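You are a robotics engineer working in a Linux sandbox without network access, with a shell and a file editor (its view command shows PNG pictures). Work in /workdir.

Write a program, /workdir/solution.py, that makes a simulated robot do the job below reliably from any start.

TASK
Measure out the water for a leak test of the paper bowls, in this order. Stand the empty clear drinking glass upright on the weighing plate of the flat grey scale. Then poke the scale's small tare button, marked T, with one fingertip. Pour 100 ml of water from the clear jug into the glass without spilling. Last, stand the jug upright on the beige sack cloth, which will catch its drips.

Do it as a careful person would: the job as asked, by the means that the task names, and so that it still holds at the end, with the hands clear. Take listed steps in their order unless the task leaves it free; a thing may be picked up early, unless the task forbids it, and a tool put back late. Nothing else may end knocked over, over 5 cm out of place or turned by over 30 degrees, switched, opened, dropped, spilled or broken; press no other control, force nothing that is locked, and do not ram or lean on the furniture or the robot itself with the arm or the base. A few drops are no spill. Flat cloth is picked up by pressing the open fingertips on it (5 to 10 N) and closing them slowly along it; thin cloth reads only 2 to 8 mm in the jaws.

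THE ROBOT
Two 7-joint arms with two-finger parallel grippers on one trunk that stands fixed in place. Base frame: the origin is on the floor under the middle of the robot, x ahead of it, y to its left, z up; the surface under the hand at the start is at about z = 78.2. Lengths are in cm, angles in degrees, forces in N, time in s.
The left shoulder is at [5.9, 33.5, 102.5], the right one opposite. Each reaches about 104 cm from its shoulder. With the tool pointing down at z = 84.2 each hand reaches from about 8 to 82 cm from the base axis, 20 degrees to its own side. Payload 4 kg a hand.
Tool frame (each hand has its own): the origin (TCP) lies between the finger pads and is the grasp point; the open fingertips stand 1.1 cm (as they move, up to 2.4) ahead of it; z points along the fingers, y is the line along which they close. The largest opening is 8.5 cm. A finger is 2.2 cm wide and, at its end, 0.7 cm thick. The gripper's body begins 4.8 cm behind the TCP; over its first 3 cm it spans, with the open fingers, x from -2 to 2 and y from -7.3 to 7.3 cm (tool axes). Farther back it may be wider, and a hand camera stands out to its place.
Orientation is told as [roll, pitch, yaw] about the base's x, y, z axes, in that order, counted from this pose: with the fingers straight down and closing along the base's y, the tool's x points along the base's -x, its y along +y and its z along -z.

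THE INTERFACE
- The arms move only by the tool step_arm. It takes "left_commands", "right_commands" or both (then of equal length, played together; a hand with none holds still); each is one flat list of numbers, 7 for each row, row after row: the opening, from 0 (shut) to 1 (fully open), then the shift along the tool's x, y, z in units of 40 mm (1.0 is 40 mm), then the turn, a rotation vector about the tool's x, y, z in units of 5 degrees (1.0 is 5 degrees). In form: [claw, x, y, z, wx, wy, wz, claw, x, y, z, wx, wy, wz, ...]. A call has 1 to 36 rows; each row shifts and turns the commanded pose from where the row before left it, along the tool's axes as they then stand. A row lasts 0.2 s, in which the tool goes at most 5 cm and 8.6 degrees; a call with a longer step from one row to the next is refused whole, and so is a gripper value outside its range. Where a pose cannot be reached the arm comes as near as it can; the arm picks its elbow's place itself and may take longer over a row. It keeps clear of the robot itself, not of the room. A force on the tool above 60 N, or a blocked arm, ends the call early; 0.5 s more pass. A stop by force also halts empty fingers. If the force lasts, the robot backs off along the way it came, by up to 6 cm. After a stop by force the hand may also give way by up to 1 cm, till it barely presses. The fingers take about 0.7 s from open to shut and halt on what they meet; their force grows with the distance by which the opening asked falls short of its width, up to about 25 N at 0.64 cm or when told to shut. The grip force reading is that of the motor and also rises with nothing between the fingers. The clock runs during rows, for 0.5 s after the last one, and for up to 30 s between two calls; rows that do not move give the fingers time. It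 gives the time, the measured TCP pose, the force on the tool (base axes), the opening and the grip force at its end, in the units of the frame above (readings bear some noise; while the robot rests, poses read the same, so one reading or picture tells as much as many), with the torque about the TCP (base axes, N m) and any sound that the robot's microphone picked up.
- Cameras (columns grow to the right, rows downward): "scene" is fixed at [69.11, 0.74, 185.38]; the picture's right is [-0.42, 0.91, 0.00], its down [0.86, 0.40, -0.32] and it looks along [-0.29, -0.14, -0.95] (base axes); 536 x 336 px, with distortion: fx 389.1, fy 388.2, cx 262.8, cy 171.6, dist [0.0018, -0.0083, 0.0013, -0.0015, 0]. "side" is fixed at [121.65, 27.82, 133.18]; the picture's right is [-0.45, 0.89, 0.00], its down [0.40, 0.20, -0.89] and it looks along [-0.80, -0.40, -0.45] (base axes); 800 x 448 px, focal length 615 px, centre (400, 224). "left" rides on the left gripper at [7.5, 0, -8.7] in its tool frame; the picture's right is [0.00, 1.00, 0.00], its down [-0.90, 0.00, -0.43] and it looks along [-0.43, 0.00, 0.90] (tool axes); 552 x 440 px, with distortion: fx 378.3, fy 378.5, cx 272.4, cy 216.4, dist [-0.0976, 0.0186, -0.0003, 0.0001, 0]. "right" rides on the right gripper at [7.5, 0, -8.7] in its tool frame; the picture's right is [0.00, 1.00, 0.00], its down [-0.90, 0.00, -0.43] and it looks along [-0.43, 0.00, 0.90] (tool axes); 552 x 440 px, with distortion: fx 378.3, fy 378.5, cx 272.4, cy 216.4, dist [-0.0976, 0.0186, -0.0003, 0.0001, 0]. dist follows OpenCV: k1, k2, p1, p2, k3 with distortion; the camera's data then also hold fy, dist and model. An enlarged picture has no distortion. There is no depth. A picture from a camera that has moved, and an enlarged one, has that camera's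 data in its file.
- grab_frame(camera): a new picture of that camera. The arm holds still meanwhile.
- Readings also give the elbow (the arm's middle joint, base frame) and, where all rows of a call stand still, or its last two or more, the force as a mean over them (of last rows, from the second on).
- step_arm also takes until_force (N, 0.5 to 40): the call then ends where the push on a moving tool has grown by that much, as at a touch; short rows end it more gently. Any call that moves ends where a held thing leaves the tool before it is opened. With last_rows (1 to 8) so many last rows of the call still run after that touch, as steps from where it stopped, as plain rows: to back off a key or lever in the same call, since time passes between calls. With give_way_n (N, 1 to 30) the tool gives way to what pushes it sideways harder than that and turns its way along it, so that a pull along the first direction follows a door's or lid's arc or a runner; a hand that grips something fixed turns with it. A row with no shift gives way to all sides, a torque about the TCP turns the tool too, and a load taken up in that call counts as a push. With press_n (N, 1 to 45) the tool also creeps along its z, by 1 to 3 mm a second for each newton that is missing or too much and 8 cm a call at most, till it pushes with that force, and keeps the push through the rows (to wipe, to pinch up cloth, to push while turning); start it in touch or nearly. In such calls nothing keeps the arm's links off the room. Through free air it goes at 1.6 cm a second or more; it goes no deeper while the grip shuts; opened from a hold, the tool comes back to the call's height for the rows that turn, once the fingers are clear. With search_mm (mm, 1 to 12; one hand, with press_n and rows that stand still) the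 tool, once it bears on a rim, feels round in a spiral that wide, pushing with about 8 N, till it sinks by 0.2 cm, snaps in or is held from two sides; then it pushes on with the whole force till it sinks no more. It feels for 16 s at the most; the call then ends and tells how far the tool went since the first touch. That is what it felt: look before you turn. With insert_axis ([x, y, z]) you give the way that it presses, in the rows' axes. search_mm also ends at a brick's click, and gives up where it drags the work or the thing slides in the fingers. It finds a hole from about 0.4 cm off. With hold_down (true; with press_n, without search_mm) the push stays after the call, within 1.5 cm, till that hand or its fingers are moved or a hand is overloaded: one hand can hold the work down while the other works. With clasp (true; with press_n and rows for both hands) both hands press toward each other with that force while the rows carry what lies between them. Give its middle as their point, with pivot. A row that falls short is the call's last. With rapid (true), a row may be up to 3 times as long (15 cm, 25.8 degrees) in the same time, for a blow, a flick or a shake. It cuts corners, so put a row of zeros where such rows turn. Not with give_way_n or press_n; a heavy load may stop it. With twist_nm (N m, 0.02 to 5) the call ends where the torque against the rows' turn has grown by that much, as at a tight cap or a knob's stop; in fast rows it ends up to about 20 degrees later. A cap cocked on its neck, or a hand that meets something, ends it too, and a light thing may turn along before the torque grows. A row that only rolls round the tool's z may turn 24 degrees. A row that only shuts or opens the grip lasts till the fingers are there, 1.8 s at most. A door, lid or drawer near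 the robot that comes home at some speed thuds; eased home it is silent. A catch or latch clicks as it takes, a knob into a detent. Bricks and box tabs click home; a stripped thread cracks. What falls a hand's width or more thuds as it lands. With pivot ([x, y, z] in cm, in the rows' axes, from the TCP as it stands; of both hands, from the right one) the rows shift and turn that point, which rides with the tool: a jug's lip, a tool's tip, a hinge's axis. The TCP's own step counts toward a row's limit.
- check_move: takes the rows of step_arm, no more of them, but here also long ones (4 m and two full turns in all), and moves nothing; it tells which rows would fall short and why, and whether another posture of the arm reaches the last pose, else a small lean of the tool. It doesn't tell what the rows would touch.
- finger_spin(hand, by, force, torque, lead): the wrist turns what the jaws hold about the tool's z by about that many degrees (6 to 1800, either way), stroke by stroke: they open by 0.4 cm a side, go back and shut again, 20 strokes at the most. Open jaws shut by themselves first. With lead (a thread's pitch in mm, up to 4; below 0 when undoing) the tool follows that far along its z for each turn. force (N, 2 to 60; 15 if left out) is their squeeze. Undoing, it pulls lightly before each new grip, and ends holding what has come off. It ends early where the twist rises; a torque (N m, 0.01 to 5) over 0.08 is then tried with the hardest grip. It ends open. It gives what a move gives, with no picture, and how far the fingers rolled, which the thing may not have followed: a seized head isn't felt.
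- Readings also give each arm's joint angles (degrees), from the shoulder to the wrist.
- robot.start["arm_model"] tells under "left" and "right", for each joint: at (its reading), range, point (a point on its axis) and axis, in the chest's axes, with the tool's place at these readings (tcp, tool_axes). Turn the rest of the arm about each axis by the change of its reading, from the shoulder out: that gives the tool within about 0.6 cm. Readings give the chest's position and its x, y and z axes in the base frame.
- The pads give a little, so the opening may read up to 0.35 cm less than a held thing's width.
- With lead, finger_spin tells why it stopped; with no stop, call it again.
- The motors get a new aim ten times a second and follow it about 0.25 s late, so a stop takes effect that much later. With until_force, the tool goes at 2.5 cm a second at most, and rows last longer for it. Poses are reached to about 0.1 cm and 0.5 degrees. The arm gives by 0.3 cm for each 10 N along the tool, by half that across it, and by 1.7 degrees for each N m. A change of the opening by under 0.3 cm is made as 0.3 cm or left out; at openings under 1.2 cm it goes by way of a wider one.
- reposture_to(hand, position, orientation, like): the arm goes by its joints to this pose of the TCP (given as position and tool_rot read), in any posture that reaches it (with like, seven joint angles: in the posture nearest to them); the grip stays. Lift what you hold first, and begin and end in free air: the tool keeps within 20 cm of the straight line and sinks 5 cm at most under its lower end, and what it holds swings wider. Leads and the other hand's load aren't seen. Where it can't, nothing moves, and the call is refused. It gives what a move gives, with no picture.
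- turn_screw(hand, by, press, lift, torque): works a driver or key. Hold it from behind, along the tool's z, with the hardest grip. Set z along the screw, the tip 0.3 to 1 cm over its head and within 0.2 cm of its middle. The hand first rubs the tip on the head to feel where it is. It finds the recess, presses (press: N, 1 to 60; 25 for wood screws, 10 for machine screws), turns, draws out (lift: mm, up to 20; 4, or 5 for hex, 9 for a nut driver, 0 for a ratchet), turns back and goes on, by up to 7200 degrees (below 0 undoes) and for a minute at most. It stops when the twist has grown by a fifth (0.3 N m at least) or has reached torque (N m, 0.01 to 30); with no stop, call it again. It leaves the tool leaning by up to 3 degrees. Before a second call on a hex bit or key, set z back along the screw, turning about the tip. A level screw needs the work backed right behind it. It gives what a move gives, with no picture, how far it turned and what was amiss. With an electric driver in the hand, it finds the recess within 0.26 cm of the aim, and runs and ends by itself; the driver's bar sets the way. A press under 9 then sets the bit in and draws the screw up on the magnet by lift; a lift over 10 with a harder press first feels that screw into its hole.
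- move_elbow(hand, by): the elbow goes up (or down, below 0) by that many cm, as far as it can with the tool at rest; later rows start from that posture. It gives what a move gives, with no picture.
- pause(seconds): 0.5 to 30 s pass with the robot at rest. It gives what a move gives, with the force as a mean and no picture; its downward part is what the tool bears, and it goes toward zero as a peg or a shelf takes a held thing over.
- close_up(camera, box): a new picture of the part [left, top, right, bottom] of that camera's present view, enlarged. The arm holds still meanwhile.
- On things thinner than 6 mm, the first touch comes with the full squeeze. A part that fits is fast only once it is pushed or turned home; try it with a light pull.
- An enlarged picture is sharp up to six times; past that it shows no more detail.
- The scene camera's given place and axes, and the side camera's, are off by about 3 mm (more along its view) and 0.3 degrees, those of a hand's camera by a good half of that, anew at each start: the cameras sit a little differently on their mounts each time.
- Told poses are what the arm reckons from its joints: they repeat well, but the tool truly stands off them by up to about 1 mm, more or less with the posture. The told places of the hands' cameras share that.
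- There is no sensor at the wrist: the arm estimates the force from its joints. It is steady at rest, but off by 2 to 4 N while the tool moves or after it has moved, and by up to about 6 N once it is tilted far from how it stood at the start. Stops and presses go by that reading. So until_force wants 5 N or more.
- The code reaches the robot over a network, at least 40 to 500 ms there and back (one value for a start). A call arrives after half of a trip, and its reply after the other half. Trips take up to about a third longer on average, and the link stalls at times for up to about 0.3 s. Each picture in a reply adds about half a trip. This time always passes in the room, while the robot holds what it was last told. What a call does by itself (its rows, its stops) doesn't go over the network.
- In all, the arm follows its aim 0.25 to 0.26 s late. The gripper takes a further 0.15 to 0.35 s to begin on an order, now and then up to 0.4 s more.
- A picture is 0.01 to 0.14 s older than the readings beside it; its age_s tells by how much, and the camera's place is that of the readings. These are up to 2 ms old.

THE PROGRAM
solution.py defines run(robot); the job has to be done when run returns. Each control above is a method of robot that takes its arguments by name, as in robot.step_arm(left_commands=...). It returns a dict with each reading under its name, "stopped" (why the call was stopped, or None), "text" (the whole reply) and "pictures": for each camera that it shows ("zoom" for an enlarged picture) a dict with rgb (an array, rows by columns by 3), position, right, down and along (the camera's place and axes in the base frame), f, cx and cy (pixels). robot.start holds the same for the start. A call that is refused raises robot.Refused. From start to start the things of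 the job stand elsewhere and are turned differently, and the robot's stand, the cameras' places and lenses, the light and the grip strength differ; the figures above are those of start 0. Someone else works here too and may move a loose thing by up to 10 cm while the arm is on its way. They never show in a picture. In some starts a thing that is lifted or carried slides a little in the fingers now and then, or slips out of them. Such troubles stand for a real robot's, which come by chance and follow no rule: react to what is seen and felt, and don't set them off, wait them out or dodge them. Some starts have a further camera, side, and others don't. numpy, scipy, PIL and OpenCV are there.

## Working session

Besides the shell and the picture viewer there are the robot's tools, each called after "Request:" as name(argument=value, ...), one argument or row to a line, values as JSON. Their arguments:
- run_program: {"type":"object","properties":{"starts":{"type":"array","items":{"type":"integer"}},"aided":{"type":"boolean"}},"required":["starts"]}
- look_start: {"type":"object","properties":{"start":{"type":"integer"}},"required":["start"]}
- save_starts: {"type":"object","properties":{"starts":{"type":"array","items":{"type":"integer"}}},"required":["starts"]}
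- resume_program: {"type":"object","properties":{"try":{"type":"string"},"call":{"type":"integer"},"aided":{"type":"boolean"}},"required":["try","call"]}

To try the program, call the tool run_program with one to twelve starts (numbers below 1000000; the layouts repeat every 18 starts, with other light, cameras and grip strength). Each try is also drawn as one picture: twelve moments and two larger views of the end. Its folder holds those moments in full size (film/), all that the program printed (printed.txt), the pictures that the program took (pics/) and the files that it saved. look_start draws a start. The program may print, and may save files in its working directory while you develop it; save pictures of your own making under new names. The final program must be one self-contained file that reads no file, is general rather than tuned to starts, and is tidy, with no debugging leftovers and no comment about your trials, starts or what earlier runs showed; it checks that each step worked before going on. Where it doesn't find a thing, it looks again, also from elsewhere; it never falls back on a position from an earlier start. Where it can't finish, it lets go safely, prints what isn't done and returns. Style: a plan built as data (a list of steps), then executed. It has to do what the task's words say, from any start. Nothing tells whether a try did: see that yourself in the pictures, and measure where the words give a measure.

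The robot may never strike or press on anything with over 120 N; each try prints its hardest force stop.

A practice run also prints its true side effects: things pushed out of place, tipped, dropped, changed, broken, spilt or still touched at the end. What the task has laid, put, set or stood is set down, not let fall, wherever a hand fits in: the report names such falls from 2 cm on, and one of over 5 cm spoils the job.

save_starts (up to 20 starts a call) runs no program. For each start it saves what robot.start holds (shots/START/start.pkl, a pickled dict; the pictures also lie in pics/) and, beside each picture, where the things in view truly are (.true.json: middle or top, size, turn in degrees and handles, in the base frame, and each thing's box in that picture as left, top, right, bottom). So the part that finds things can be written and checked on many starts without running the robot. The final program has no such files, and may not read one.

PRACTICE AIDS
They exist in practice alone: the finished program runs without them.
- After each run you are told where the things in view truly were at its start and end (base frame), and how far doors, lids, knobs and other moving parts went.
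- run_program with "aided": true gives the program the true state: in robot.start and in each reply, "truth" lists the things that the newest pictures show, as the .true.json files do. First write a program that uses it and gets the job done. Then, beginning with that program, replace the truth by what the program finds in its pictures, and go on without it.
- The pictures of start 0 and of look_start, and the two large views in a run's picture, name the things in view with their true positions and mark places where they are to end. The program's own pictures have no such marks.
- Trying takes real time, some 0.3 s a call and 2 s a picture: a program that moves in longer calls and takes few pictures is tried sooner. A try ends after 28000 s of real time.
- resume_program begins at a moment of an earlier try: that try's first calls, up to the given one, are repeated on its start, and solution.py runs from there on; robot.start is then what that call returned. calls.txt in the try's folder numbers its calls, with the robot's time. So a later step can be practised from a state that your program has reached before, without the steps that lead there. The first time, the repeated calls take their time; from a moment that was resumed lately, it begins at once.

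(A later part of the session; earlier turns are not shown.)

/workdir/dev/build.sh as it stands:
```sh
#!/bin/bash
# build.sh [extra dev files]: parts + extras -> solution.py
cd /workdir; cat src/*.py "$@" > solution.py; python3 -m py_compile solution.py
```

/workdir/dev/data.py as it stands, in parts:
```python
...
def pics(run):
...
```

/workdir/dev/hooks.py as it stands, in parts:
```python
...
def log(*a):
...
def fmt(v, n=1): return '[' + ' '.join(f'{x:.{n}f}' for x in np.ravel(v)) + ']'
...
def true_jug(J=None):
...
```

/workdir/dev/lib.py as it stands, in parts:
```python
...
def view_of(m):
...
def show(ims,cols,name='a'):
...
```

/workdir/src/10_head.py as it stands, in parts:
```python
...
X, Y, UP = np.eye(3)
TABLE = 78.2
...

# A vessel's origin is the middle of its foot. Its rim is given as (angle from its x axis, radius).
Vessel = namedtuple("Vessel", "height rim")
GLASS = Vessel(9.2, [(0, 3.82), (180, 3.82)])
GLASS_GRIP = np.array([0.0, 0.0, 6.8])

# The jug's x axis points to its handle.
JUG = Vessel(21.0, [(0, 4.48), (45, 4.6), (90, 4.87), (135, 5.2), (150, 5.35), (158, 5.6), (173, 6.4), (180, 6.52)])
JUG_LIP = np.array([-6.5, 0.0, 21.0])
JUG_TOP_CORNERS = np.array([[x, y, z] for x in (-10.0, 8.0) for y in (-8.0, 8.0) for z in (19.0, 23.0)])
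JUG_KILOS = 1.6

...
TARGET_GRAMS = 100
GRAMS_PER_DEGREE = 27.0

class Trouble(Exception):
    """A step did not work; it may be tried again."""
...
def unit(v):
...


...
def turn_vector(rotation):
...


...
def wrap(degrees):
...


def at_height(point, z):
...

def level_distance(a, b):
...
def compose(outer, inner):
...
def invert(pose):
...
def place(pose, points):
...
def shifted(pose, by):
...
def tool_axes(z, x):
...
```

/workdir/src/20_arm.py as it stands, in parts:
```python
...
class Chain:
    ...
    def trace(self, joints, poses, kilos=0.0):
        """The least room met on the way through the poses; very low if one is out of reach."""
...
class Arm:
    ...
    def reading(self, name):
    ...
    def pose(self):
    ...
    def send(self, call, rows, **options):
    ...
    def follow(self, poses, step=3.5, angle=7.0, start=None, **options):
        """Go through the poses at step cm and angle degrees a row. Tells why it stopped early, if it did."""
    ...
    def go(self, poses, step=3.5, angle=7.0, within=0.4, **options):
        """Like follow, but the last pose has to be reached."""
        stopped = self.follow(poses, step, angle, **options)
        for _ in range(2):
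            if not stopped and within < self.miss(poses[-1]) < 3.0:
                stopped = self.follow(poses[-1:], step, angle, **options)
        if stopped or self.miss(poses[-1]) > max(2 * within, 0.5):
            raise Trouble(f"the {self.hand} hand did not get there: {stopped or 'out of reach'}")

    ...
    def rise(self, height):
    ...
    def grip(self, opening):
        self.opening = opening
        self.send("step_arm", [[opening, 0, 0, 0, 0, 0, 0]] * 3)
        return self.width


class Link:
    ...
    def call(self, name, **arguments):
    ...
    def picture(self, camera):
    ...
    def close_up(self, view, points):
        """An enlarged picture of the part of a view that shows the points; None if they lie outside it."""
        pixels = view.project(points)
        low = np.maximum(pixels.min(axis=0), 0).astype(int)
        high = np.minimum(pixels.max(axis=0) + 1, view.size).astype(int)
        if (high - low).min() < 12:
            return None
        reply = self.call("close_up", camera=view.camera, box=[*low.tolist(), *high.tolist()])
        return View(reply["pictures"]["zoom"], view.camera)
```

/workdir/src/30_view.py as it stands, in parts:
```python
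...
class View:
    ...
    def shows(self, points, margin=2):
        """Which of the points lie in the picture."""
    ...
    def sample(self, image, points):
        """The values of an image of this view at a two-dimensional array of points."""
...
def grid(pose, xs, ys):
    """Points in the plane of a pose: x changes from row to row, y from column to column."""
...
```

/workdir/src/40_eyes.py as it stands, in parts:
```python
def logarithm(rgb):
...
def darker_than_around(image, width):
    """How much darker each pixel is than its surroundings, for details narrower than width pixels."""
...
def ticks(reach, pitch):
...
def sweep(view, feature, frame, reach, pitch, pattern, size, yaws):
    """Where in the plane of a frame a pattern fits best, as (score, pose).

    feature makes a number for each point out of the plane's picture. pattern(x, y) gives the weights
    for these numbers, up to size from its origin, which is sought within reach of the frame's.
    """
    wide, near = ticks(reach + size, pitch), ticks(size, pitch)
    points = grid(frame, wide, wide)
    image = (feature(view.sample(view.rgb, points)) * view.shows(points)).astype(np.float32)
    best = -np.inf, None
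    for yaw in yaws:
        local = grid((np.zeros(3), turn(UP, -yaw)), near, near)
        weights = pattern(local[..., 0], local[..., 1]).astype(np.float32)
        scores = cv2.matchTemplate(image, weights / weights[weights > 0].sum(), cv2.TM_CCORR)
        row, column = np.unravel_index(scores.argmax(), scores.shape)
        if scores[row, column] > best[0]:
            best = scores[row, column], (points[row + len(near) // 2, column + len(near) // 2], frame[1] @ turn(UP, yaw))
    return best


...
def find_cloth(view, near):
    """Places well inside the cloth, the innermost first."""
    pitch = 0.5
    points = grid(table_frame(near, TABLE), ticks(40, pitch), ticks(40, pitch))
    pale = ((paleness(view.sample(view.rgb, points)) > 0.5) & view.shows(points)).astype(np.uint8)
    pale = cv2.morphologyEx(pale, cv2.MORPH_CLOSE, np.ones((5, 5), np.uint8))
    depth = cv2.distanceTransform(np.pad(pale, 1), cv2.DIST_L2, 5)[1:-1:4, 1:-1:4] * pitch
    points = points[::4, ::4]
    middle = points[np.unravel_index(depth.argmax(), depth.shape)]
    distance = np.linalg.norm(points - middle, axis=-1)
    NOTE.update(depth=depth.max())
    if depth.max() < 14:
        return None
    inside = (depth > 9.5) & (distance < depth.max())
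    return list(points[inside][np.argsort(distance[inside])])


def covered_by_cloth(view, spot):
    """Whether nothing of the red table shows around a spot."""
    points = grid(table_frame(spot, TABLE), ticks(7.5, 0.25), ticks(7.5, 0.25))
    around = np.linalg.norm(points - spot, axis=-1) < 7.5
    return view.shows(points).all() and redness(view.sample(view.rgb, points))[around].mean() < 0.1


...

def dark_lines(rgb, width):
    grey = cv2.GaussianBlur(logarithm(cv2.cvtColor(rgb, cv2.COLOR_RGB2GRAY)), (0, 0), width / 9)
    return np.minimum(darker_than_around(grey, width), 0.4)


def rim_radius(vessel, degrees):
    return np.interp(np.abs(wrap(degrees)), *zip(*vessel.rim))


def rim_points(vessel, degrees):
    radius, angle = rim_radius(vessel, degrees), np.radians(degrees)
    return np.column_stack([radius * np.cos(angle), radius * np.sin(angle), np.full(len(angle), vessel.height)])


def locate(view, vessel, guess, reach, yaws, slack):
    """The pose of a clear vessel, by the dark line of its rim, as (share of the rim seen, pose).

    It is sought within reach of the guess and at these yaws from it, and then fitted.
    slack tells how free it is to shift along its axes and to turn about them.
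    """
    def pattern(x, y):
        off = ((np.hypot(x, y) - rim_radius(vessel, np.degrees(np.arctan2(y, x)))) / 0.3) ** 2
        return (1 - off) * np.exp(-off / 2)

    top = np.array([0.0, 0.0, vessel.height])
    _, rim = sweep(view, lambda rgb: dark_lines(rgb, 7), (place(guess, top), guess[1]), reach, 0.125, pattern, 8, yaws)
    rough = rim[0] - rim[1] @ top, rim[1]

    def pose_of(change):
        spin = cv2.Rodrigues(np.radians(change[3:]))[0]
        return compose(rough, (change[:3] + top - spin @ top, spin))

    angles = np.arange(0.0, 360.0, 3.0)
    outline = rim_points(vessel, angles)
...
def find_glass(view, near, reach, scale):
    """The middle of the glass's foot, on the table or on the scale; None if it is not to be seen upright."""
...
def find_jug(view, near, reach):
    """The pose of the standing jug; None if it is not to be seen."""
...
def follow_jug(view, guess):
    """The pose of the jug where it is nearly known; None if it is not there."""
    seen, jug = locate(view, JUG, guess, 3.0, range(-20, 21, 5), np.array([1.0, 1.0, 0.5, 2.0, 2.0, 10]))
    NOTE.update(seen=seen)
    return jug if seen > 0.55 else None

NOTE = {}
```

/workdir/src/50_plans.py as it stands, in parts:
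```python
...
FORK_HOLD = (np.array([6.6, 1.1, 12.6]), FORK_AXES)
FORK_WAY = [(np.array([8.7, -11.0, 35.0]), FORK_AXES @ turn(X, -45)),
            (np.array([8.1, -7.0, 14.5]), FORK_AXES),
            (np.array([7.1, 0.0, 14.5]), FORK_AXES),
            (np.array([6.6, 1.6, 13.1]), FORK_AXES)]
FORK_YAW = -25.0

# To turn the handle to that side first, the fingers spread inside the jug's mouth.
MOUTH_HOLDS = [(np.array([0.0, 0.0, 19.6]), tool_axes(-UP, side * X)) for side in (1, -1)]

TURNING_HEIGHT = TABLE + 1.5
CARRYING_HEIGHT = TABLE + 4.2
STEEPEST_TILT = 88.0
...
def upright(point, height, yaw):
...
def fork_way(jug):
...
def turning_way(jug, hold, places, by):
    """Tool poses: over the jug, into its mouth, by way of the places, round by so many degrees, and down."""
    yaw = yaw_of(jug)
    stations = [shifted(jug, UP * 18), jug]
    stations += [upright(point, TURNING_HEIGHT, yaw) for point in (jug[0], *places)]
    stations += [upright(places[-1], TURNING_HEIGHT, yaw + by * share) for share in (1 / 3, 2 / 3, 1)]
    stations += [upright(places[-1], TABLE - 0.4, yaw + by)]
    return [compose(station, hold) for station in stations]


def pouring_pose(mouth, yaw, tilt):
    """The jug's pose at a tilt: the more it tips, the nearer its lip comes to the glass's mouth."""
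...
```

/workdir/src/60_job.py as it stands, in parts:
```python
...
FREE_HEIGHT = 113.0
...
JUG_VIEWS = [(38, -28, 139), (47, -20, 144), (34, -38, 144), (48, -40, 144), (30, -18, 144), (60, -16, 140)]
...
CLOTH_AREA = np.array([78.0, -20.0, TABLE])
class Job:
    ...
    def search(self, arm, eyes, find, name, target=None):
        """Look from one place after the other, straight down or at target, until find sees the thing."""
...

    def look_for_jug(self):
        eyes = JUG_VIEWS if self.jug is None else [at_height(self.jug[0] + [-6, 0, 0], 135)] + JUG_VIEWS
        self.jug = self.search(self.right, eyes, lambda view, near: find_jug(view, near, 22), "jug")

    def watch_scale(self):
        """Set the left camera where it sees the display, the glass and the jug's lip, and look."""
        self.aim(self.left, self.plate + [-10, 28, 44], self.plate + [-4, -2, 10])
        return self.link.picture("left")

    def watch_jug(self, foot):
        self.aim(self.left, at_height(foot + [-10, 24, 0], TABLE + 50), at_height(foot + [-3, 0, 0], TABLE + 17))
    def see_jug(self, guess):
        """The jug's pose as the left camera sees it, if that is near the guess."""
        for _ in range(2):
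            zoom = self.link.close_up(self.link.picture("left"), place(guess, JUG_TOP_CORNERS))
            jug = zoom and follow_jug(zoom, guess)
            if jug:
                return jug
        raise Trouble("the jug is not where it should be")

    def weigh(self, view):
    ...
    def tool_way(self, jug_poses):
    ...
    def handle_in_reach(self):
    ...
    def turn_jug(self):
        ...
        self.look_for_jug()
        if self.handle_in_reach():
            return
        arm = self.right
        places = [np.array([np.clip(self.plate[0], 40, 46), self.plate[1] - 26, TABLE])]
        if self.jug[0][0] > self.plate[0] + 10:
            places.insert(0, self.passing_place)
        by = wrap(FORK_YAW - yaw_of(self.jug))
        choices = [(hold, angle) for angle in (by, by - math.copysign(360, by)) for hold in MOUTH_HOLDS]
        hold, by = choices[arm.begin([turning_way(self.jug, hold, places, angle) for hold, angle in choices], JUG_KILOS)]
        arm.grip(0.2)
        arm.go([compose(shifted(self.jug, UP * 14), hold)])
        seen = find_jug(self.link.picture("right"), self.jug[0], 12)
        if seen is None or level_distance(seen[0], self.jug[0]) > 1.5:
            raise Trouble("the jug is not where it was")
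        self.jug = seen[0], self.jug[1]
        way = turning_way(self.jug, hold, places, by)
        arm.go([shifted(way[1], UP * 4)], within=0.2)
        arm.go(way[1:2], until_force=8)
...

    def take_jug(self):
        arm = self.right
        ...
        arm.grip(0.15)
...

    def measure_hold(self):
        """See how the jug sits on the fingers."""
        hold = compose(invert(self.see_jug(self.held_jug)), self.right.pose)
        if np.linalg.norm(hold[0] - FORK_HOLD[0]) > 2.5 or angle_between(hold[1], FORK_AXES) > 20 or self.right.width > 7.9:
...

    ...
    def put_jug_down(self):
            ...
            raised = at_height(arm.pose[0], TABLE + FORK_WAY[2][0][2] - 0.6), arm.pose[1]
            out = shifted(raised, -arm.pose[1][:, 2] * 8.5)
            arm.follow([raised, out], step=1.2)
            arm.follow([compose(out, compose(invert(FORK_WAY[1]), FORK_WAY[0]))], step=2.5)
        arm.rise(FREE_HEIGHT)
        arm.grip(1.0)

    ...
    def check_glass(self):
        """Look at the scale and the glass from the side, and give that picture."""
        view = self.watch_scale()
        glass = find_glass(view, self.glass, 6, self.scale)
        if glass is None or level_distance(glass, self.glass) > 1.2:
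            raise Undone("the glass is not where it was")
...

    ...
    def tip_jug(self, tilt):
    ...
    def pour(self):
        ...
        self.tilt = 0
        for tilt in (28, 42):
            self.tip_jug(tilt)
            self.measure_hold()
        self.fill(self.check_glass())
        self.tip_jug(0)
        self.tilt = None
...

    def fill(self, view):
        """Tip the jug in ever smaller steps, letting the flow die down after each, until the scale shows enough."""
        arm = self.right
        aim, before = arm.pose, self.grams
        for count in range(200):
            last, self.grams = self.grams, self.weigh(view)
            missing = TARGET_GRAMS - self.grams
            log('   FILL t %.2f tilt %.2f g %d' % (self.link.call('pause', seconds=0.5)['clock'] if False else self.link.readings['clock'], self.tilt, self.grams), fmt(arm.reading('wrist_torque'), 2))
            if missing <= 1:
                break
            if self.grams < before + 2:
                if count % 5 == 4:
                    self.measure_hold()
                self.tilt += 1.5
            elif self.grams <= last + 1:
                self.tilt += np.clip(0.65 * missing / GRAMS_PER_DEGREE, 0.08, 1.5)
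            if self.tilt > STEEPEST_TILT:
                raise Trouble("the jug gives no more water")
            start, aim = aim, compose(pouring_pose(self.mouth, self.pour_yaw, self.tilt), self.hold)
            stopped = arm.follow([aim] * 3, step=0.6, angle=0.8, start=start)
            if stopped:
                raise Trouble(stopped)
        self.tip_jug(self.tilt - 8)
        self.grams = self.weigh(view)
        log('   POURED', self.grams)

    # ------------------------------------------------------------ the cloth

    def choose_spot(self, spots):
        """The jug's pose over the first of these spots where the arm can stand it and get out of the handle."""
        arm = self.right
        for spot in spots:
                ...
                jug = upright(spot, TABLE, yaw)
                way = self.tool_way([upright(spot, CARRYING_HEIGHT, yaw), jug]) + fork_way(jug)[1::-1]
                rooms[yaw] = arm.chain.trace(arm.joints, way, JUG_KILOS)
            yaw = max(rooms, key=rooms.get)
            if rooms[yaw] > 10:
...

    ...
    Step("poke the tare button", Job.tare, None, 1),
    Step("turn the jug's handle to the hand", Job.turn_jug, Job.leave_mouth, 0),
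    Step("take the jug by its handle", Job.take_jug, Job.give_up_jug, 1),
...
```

View /workdir/dev/a.png

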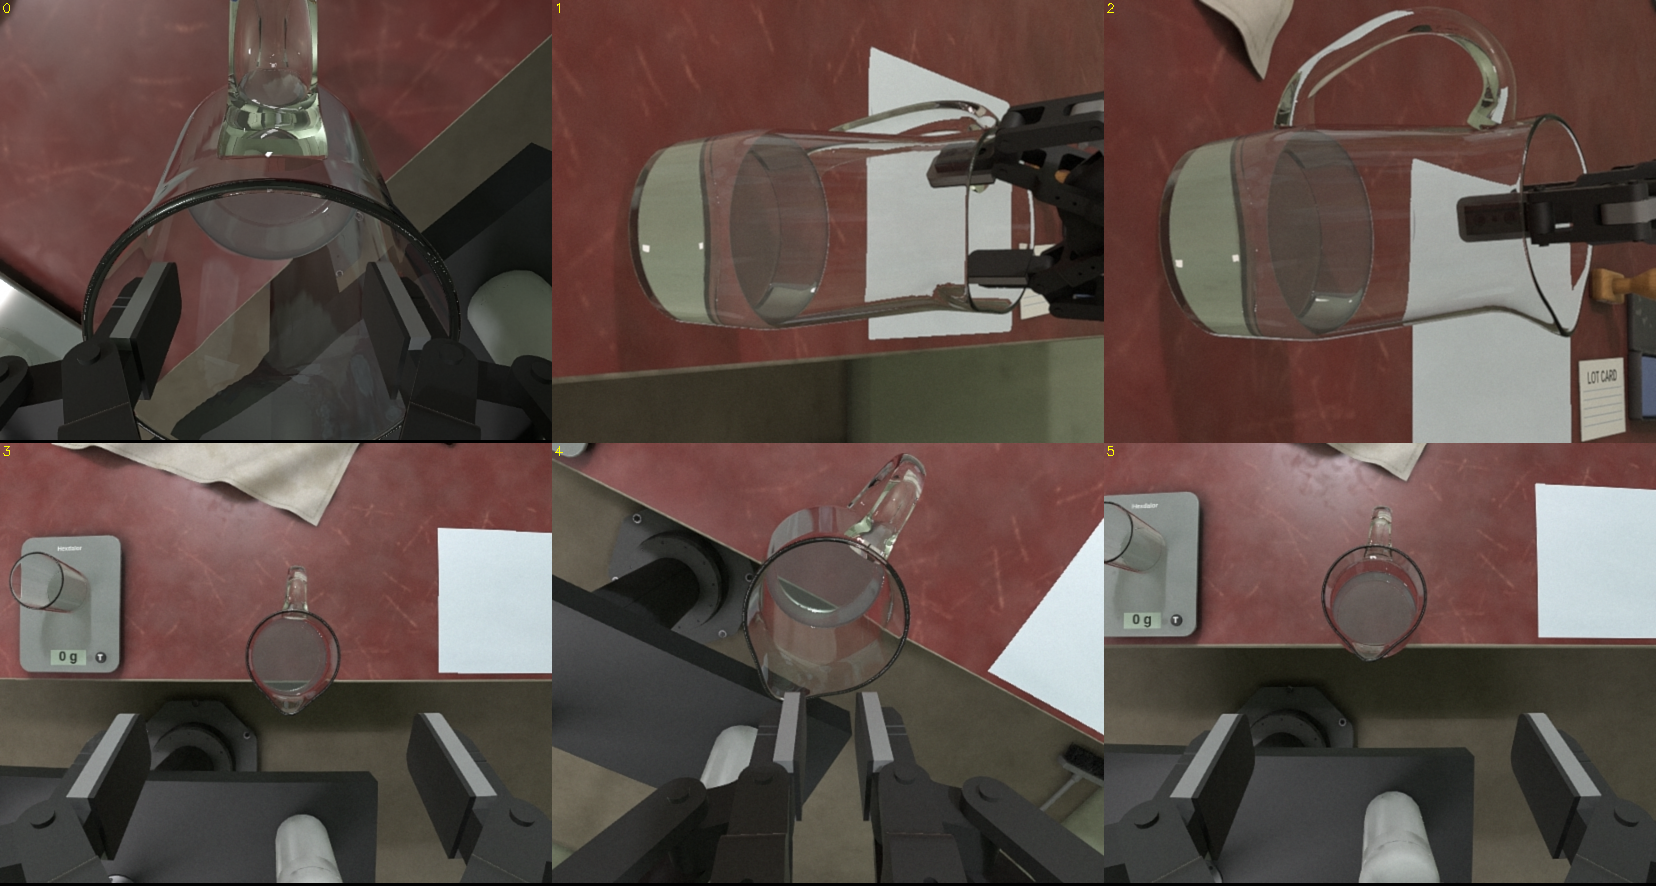

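```bash
cd /workdir/dev && cat > t.py <<'E'
from lib import *
np.set_printoptions(precision=2,suppress=True,linewidth=220)
def glints(rgb,w):
    g=cv2.GaussianBlur(logarithm(rgb[...,1]),(0,0),0.7); k=cv2.getStructuringElement(cv2.MORPH_ELLIPSE,(w,w))
    return np.minimum(cv2.morphologyEx(g,cv2.MORPH_CLOSE,k)-cv2.morphologyEx(g,cv2.MORPH_OPEN,k),0.5)
ims=[]
for r in ('013_start6','014_start16','014_start3','020_start0','020_start2'):
  for i,m in enumerate(pics(r)):
    if ('look_for_jug' in m['who'] or m['who'].endswith('turn_jug')):
        v=view_of(m); j=true_jug(); 
        P=grid((j[0]+[.3,.3,18.3],j[1]),ticks(12,.125),ticks(12,.125)); im=v.sample(v.rgb,P); G=glints(im,7)
        A=np.arange(0,360,2); R=np.arange(6.5,10,.25)
        pol=cv2.remap(G,(96+8*np.sin(np.radians(A))[:,None]*R).astype(np.float32),(96+8*np.cos(np.radians(A))[:,None]*R).astype(np.float32),cv2.INTER_LINEAR)
        from scipy.ndimage import uniform_filter1d as u
        e=u(pol,9,axis=0,mode='wrap'); e=e-0.5*(np.roll(e,10,0)+np.roll(e,-10,0)); e=e.mean(1)
        far=abs(wrap(A))>25
        print(r,i,'best',wrap(A[e.argmax()]),e.max().round(2),'other',e[far].max().round(2),A[far][e[far].argmax()])
        ims+= [im,(G*500).astype(np.uint8)]
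show(ims,8)
E
python3 t.py
```

```text
013_start6 13 best -4.0 0.14 other 0.06 182
014_start16 13 best -6.0 0.14 other 0.07 168
014_start3 13 best 0.0 0.11 other 0.04 166
020_start0 9 best 0.0 0.1 other 0.06 174
020_start0 10 best 2.0 0.12 other 0.04 316
020_start0 11 best -4.0 0.13 other 0.05 40
020_start0 13 best -6.0 0.13 other 0.06 36
020_start0 14 best -4.0 0.09 other 0.07 176
020_start0 15 best -4.0 0.07 other 0.01 98
020_start2 9 best -4.0 0.08 other 0.05 250
020_start2 10 best 0.0 0.12 other 0.07 224
020_start2 12 best -2.0 0.08 other 0.06 234
020_start2 13 best -4.0 0.11 other 0.08 96
020_start2 14 best -4.0 0.1 other 0.01 280
```

View /workdir/dev/a.png

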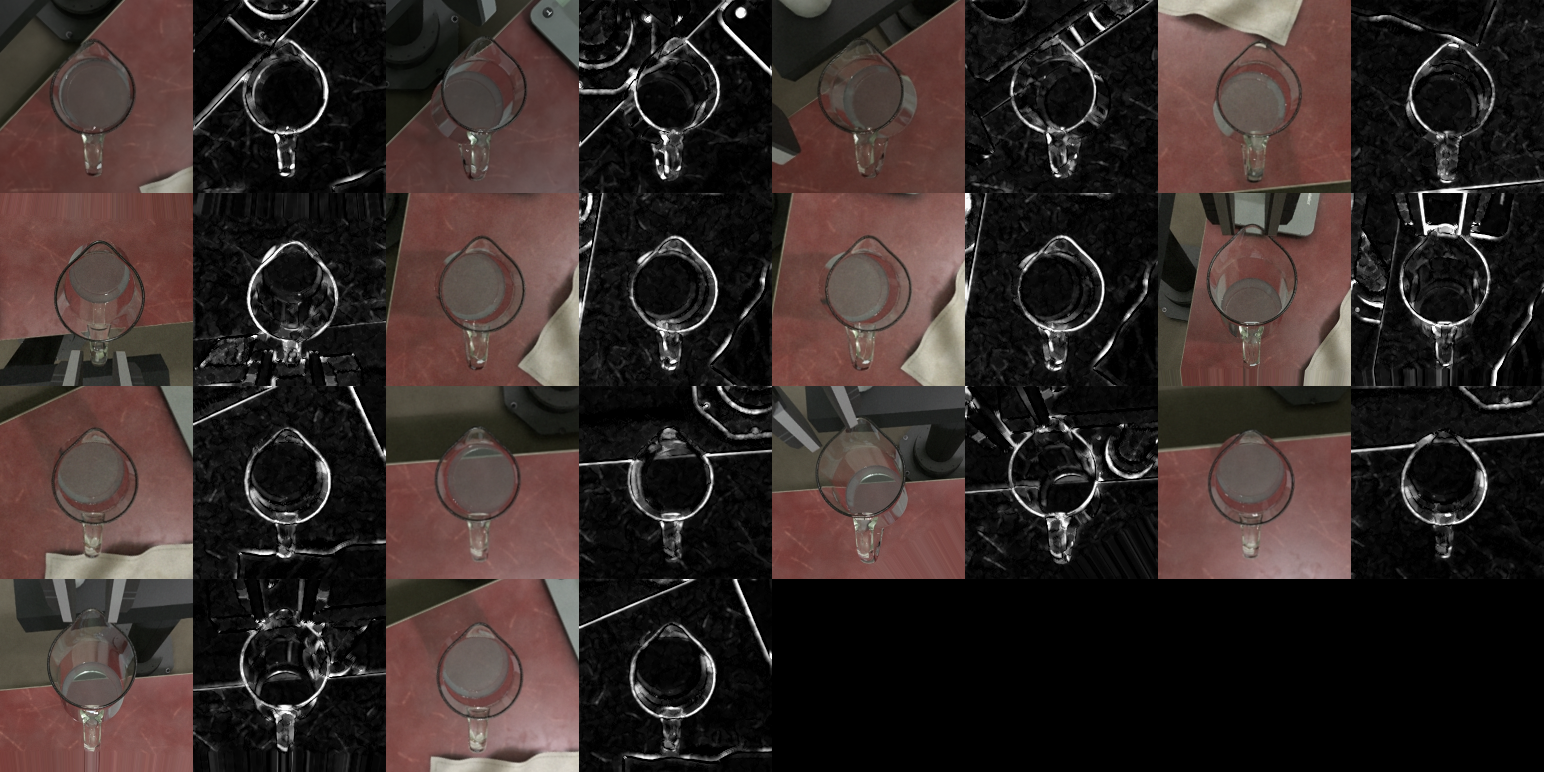

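```bash
cd /workdir/dev && cat > t.py <<'E'
from lib import *
ims=[]
for r in ('020_start0','020_start2'):
  P=pics(r)
  a=[m for m in P if 'stand_jug' in m['who'] and m['name']=='grab_frame']
  b=[m for m in P if 'check_glass' in m['who'] and m['name']=='grab_frame']
  ims+=[view_of(m).rgb for m in (b[1],a[0],a[1])]
show(ims,3)
E
python3 t.py
```

```text
(no output)
```

View /workdir/dev/a.png

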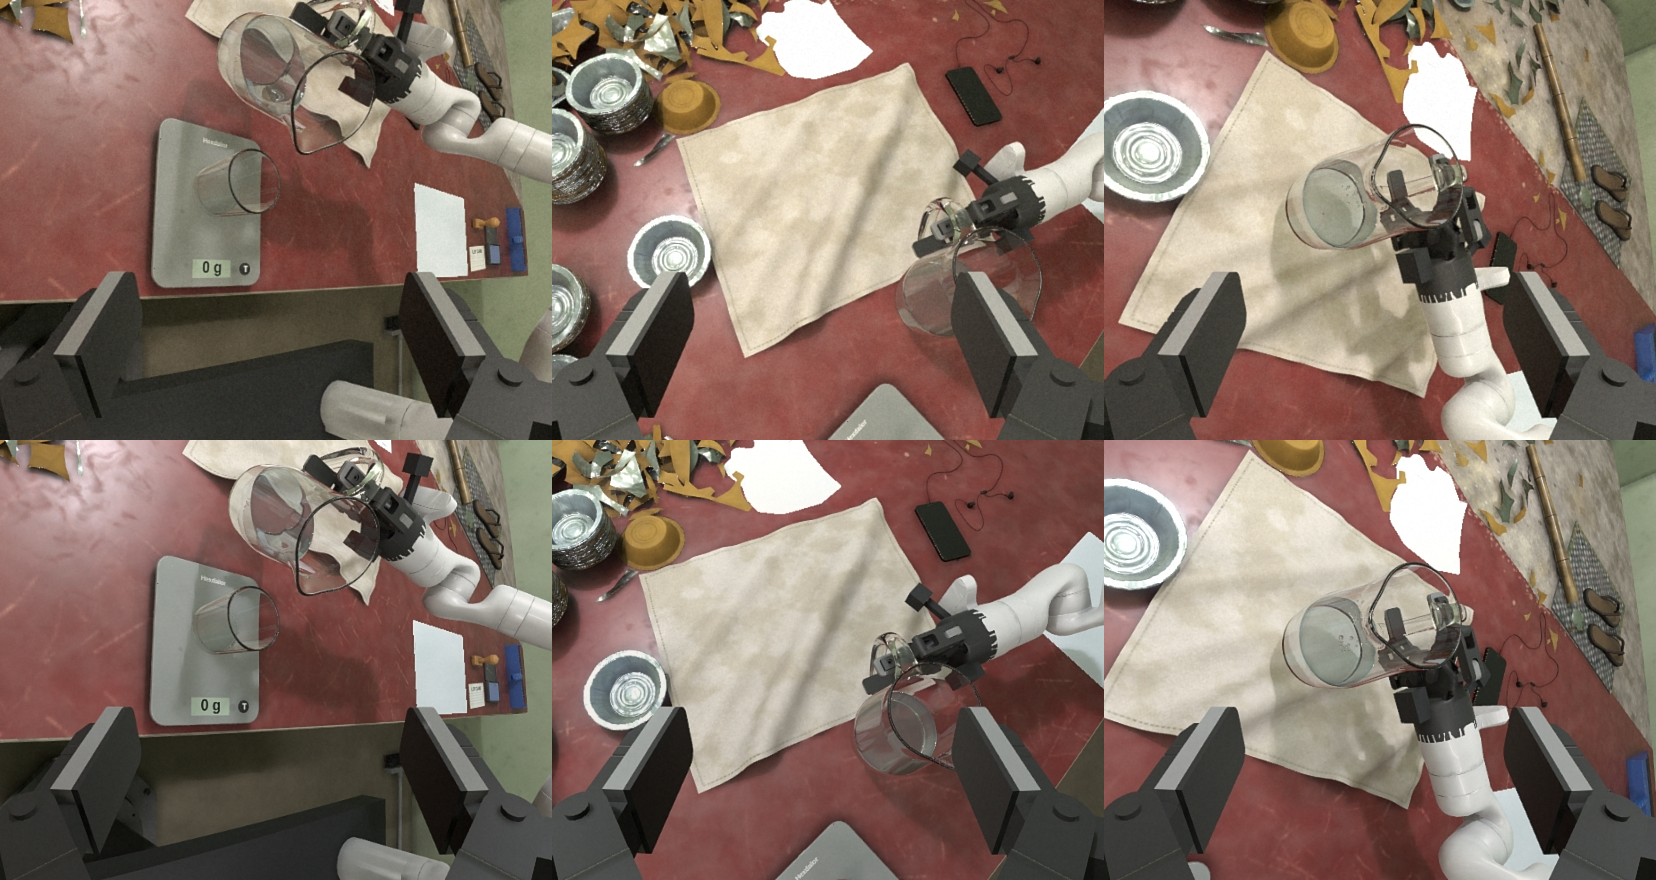

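```bash
cd /workdir && python3 - <<'E'
def sub(p,*pairs):
    s=open(p).read()
    for a,b in pairs:
        if isinstance(a,tuple):
            i=s.index(a[0]); j=s.index(a[1],i); s=s[:i]+b+s[j:]
        else:
            assert a in s,a
            s=s.replace(a,b)
    open(p,'w').write(s)
sub('src/10_head.py',
 (('# A vessel\'s origin','GLASS_GRIP'),'''# A vessel's origin is the middle of its foot. Its rim is given as (angle from its x axis, radius),
# its handle by how far it stands out along that axis.
Vessel = namedtuple("Vessel", "height rim handle")
GLASS = Vessel(9.2, [(0, 3.82), (180, 3.82)], 0.0)
'''),
 (('# The jug\'s x axis','JUG_LIP'),'''JUG = Vessel(21.0, [(0, 4.62), (45, 4.7), (90, 4.87), (135, 5.1), (150, 5.23), (158, 5.47), (173, 6.26), (180, 6.38)], 10.0)
'''),
 (('JUG_TOP_CORNERS','JUG_KILOS'),''))
sub('src/20_arm.py',
 ("stopped = self.follow(poses[-1:], step, angle, **options)","stopped = self.follow(poses[-1:], step, angle, **{\"until_force\": 12, **options})"),
 ('''        self.send("step_arm", [[opening, 0, 0, 0, 0, 0, 0]] * 3)''','''        self.send("step_arm", [[opening, 0, 0, 0, 0, 0, 0]] * 2)'''),
 ('''        reply = self.call("close_up", camera=view.camera, box=[*low.tolist(), *high.tolist()])
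''','''        reply = self.call("close_up", camera=view.camera, box=[*low.tolist(), *high.tolist()])
        NOTE['clock'] = reply.get('clock', -1)
'''))
sub('src/40_eyes.py',
 ("image = (feature(view.sample(view.rgb, points)) * view.shows(points)).astype(np.float32)",
  "image = feature(view.sample(view.rgb, points)).astype(np.float32)\n    image[~view.shows(points)] = 0"),
 ("feature makes a number for each point","feature makes numbers for each point"),
 (('def dark_lines','def rim_radius'),'''def dark_lines(rgb, width):
    grey = cv2.GaussianBlur(logarithm(cv2.cvtColor(rgb, cv2.COLOR_RGB2GRAY)), (0, 0), width / 9)
    return np.minimum(darker_than_around(grey, width), 0.4)


def lines_and_glints(rgb):
    green = cv2.GaussianBlur(logarithm(rgb[..., 1]), (0, 0), 0.7)
    glints = np.minimum(darker_than_around(green, 7) + darker_than_around(-green, 7), 0.4)
    return np.dstack([dark_lines(rgb, 7), glints])


def around_rim(vessel, pose):
    """The corners of a square around a vessel's rim and handle."""
    reach = max(vessel.handle, vessel.rim[-1][1]) + 2
    return place(pose, [[x, y, vessel.height] for x in (-reach, reach) for y in (-reach, reach)])


'''),
 ("        return (1 - off) * np.exp(-off / 2)\n","""        handle = (6 < x) * (x < vessel.handle) * np.interp(abs(y), [1.0, 1.6, 2.6, 3.0], [0.6, -0.5, -0.5, 0])
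        return np.dstack([(1 - off) * np.exp(-off / 2), handle])
"""),
 ("sweep(view, lambda rgb: dark_lines(rgb, 7), (place(guess, top), guess[1]), reach, 0.125, pattern, 8, yaws)",
  "sweep(view, lines_and_glints, (place(guess, top), guess[1]), reach, 0.125, pattern, max(5, vessel.handle), yaws)"),
 ("np.array([1.0, 1.0, 0.5, 2.0, 2.0, 10])","np.array([1.0, 1.0, 0.3, 0.5, 0.5, 10])"),
 (("    middle = points[np.unravel","def covered_by"),'''    NOTE.update(depth=depth.max())
    if depth.max() < 14:
        return None
    middle = points[depth > 0.75 * depth.max()].mean(axis=0)
    inside = points[(depth > 9.5) & (np.linalg.norm(points - middle, axis=-1) < depth.max())]
    return sorted(inside, key=lambda point: level_distance(point, middle - 4 * unit(at_height(middle, 0))))


'''),
 ('"""Places well inside the cloth, the innermost first."""','"""Places well inside the cloth, beginning just short of its middle."""'))
sub('src/50_plans.py',
 (("# To turn the handle","TURNING_HEIGHT"),'''# To turn the handle to that side first, the jug is pinched by its wall, from above.
WALL_HOLDS = [(np.array([0.0, 4.6 * side, 17.3]), tool_axes(-UP, flip * X)) for side in (1, -1) for flip in (1, -1)]

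'''),
 ("TURNING_HEIGHT = TABLE + 1.5","TURNING_HEIGHT = TABLE + 1.8"),
 ("into its mouth,","onto its wall,"),
 ("shifted(jug, UP * 18)","shifted(jug, UP * 20)"),
 ("for share in (1 / 3, 2 / 3, 1)]","for share in np.linspace(0, 1, 2 + int(abs(by) / 20))[1:]]"))
sub('src/60_job.py',
 (("    def look_for_jug","    def watch_scale"),'''    def look_for_jug(self):
        eyes = JUG_VIEWS if self.jug is None else [at_height(self.jug[0] + [-6, 0, 0], 135)] + JUG_VIEWS
        self.jug = self.search(self.right, eyes, self.find_jug_closely, "jug")

    def find_jug_closely(self, view, near):
        rough = find_jug(view, near, 22)
        zoom = rough and self.link.close_up(view, around_rim(JUG, rough))
        return zoom and find_jug(zoom, rough[0], 2)

'''),
 ("place(guess, JUG_TOP_CORNERS)","around_rim(JUG, guess)"),
 ("for hold in MOUTH_HOLDS]","for hold in WALL_HOLDS]"),
 (("        arm.grip(0.2)\n        arm.go([compose(shifted(self.jug, UP * 14)","    def take_jug"),'''        arm.grip(0.5)
        arm.go([compose(shifted(self.jug, UP * 16), hold)])
        seen = find_jug(self.link.picture("right"), self.jug[0], 12)
        if seen is None or level_distance(seen[0], self.jug[0]) > 1.0:
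            raise Trouble("the jug is not where it was")
        way = turning_way(self.jug, hold, places, by)
        arm.go([shifted(way[1], UP * 7)], within=0.2)
        arm.go(way[1:2], until_force=7)
        if not 0.3 < arm.grip(0.0) < 1.3:
            raise Trouble("the jug's wall is not in the fingers")
        arm.go(way[2:3], step=0.3, within=0.6)
        self.jug = upright(places[-1], TABLE, FORK_YAW)
        arm.go(way[3:-1], step=1.0, angle=5, within=0.6)
        self.leave_wall()
        self.look_for_jug()
        if not self.handle_in_reach():
            raise Trouble("the handle is still out of reach")

    def leave_wall(self):
        """Set the jug down if it is pinched, and draw the fingers straight up."""
        arm = self.right
        position, axes = arm.pose
        if position[2] < TABLE + JUG.height + 4:
            if arm.opening < 0.1 and arm.width > 0.3:
                arm.follow([(at_height(position, TABLE + WALL_HOLDS[0][0][2] - 0.4), axes)], step=0.3, until_force=22)
                arm.grip(0.4)
            arm.follow([shifted(arm.pose, UP * 8)], step=1.0)
        arm.rise(FREE_HEIGHT)
        arm.grip(1.0)

'''),
 ("Job.leave_mouth","Job.leave_wall"),
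 ("self.see_jug(self.held_jug)), self.right.pose)","self.see_jug(compose(self.right.pose, invert(FORK_HOLD)))), self.right.pose)"),
 ("""            arm.follow([compose(out, compose(invert(FORK_WAY[1]), FORK_WAY[0]))], step=2.5)
""",""),
 ("""            out = shifted(raised, -arm.pose[1][:, 2] * 8.5)
            arm.follow([raised, out], step=1.2)""","""            arm.follow([raised, shifted(raised, -arm.pose[1][:, 2] * 8.5)], step=1.2)"""),
 ("""self.tool_way([upright(spot, CARRYING_HEIGHT, yaw), jug]) + fork_way(jug)[1::-1]""",
  """self.tool_way([upright(spot, CARRYING_HEIGHT, yaw), jug])
                way += [shifted(fork_way(jug)[1], UP * height) for height in (0, 20)]"""),
 ("rooms[yaw] = arm.chain.trace(arm.joints, way, JUG_KILOS)\n            yaw","rooms[yaw] = min(18, arm.chain.trace(arm.joints, way, JUG_KILOS))\n            yaw"),
 ("""        glass = find_glass(view, self.glass, 6, self.scale)
""","""        zoom = self.link.close_up(view, around_rim(GLASS, (self.glass, np.eye(3))))
        glass = zoom and find_glass(zoom, self.glass, 2, self.scale)
"""),
 (("        self.fill(self.check_glass())","        self.tip_jug(0)"),'''        view = self.check_glass()
        for _ in range(4):
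            self.fill(view)
            flowing = self.tilt
            self.tip_jug(flowing - 6)
            self.link.call("pause", seconds=1.5)
            self.grams = self.weigh(view)
            log('   POURED', self.grams)
            if self.grams >= TARGET_GRAMS - 2:
                break
            self.tip_jug(flowing - 1.5)
'''),
 (("    def fill(self","    # ------------------------------------------------------------ the cloth"),'''    def fill(self, view):
        """Tip the jug on until water runs, then keep the flow the smaller the less is missing, until enough is on its way."""
        arm = self.right
        aim, before = arm.pose, self.grams
        history, stepped = [], -math.inf
        while self.tilt < STEEPEST_TILT:
            self.grams = self.weigh(view)
            now = self.link.readings["clock"]
            history.append((now, self.grams))
            then, grams_then = next(entry for entry in history if entry[0] > now - 3.0)
            flow = (self.grams - grams_then) / max(now - then, 0.5)
            missing = TARGET_GRAMS - self.grams
            log('   FILL t %.2f tilt %.2f g %d flow %.1f' % (now, self.tilt, self.grams, flow), fmt(arm.reading('wrist_torque'), 2), 'w', arm.width, fmt(arm.reading('tool_rot')))
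            if missing - flow * STOPPING_TIME < 0.7:
                return
            if now - stepped > 1.8:
                if self.grams < before + 2:
                    step = np.clip(missing / 60, 0.15, 1.5)
                else:
                    step = 0.12 * (np.clip(missing / 9, 0.7, 5.0) - flow)
                if step > 0.04:
                    self.tilt, stepped = self.tilt + step, now
            start, aim = aim, compose(pouring_pose(self.mouth, self.pour_yaw, self.tilt), self.hold)
            stopped = arm.follow([aim], step=0.6, angle=0.8, start=start)
            if stopped:
                raise Trouble(stopped)
            if arm.width > 7.9:
                raise Trouble("the jug has slid in the fingers")
        raise Trouble("the jug gives no more water")

'''),
 ("for tilt in (28, 42):","for tilt in (25, 40, 50):"))
sub('src/10_head.py',("GRAMS_PER_DEGREE = 27.0","STOPPING_TIME = 1.3"))
E
dev/build.sh dev/hooks.py dev/spy.py && cd dev && cat > t.py <<'E'
from lib import *
def perr(p,q):
    if p is None: return 'NONE'
    d=compose(invert(q),p); return fmt(d[0],2)+fmt(np.degrees(turn_vector(d[1])))
for r in ('013_start6','014_start16','014_start3','020_start0','020_start2'):
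  for i,m in enumerate(pics(r)):
    if ('look_for_jug' in m['who'] or m['who'].endswith('turn_jug')):
        v=view_of(m); j=true_jug(); print(r,i,perr(find_jug(v,j[0]+[3,3,0],22),j),NOTE)
    if m['who'].endswith('stand_jug>search'):
        v=view_of(m); print(find_cloth(v,CLOTH_AREA)[0],m['truth']['sack cloth']['centre'])
E
python3 t.py | sed 's/np.float..//g' | cut -c1-150
```

```text
013_start6 13 [-0.22 -0.01 -0.00][0.1 -0.0 1.4] {'strength': (0.34943926), 'seen': (0.9333333333333333)}
014_start16 13 [-0.08 0.07 -0.00][-0.0 -0.0 0.2] {'strength': (0.31691277), 'seen': (0.8333333333333334)}
014_start3 13 [-0.12 -0.04 -0.00][0.1 -0.0 2.4] {'strength': (0.31580666), 'seen': (0.85)}
020_start0 9 [0.17 -0.01 -0.00][0.0 0.0 -0.9] {'strength': (0.34510323), 'seen': (0.9416666666666667)}
020_start0 10 [0.17 0.05 0.00][0.0 0.0 -1.1] {'strength': (0.35628322), 'seen': (0.9333333333333333)}
020_start0 11 [-0.05 -0.12 -0.00][-0.0 -0.0 -0.4] {'strength': (0.36884153), 'seen': (1.0)}
020_start0 13 [-0.05 -0.13 -0.00][-0.0 -0.0 -0.2] {'strength': (0.36706337), 'seen': (1.0)}
020_start0 14 [-0.12 -0.02 -0.00][-0.0 -0.0 0.4] {'strength': (0.35584798), 'seen': (0.9833333333333333)}
020_start0 15 [-0.10 0.00 -0.00][-0.0 -0.0 0.1] {'strength': (0.372799), 'seen': (1.0)}
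[ 80.  -20.   78.2] [80.7, -25.9, 79.0]
020_start2 9 [0.07 -0.15 0.00][-0.0 0.0 4.1] {'strength': (0.28543094), 'seen': (0.7), 'depth': (20.173645)}
020_start2 10 [0.13 -0.13 0.00][-0.0 0.0 0.4] {'strength': (0.30304936), 'seen': (0.8833333333333333), 'depth': (20.173645)}
020_start2 12 [0.12 -0.14 -0.00][-0.0 -0.0 4.1] {'strength': (0.34887055), 'seen': (0.925), 'depth': (20.173645)}
020_start2 13 [0.08 -0.25 -0.00][-0.0 -0.0 3.8] {'strength': (0.283934), 'seen': (0.775), 'depth': (20.173645)}
020_start2 14 [0.11 -0.14 -0.00][0.0 -0.0 0.7] {'strength': (0.36278358), 'seen': (0.9833333333333333), 'depth': (20.173645)}
[ 86.  -16.   78.2] [85.7, -20.9, 79.0]
```

```bash
cd /workdir && sed -i 's/for tilt in (25, 40, 50):/for tilt in (25, 42):/' src/60_job.py && sed -i 's/middle - 4 \* unit/middle - 7 * unit/' src/40_eyes.py && dev/build.sh dev/hooks.py dev/spy.py && cat > dev/rep.sh <<'E'
#!/bin/bash
# short report of runs
for d in "$@"; do echo "== $d"; grep -h "TROUBLE\|MOVED\|SOUND\|REFUSED\|POURED\|stopped\|NONE\|False" $d/log.txt | grep -v "tare l .*changed\|put_glass_on_plate l .*changed" | cut -c1-230; done
E
chmod +x dev/rep.sh
```

```text
(no output)
```

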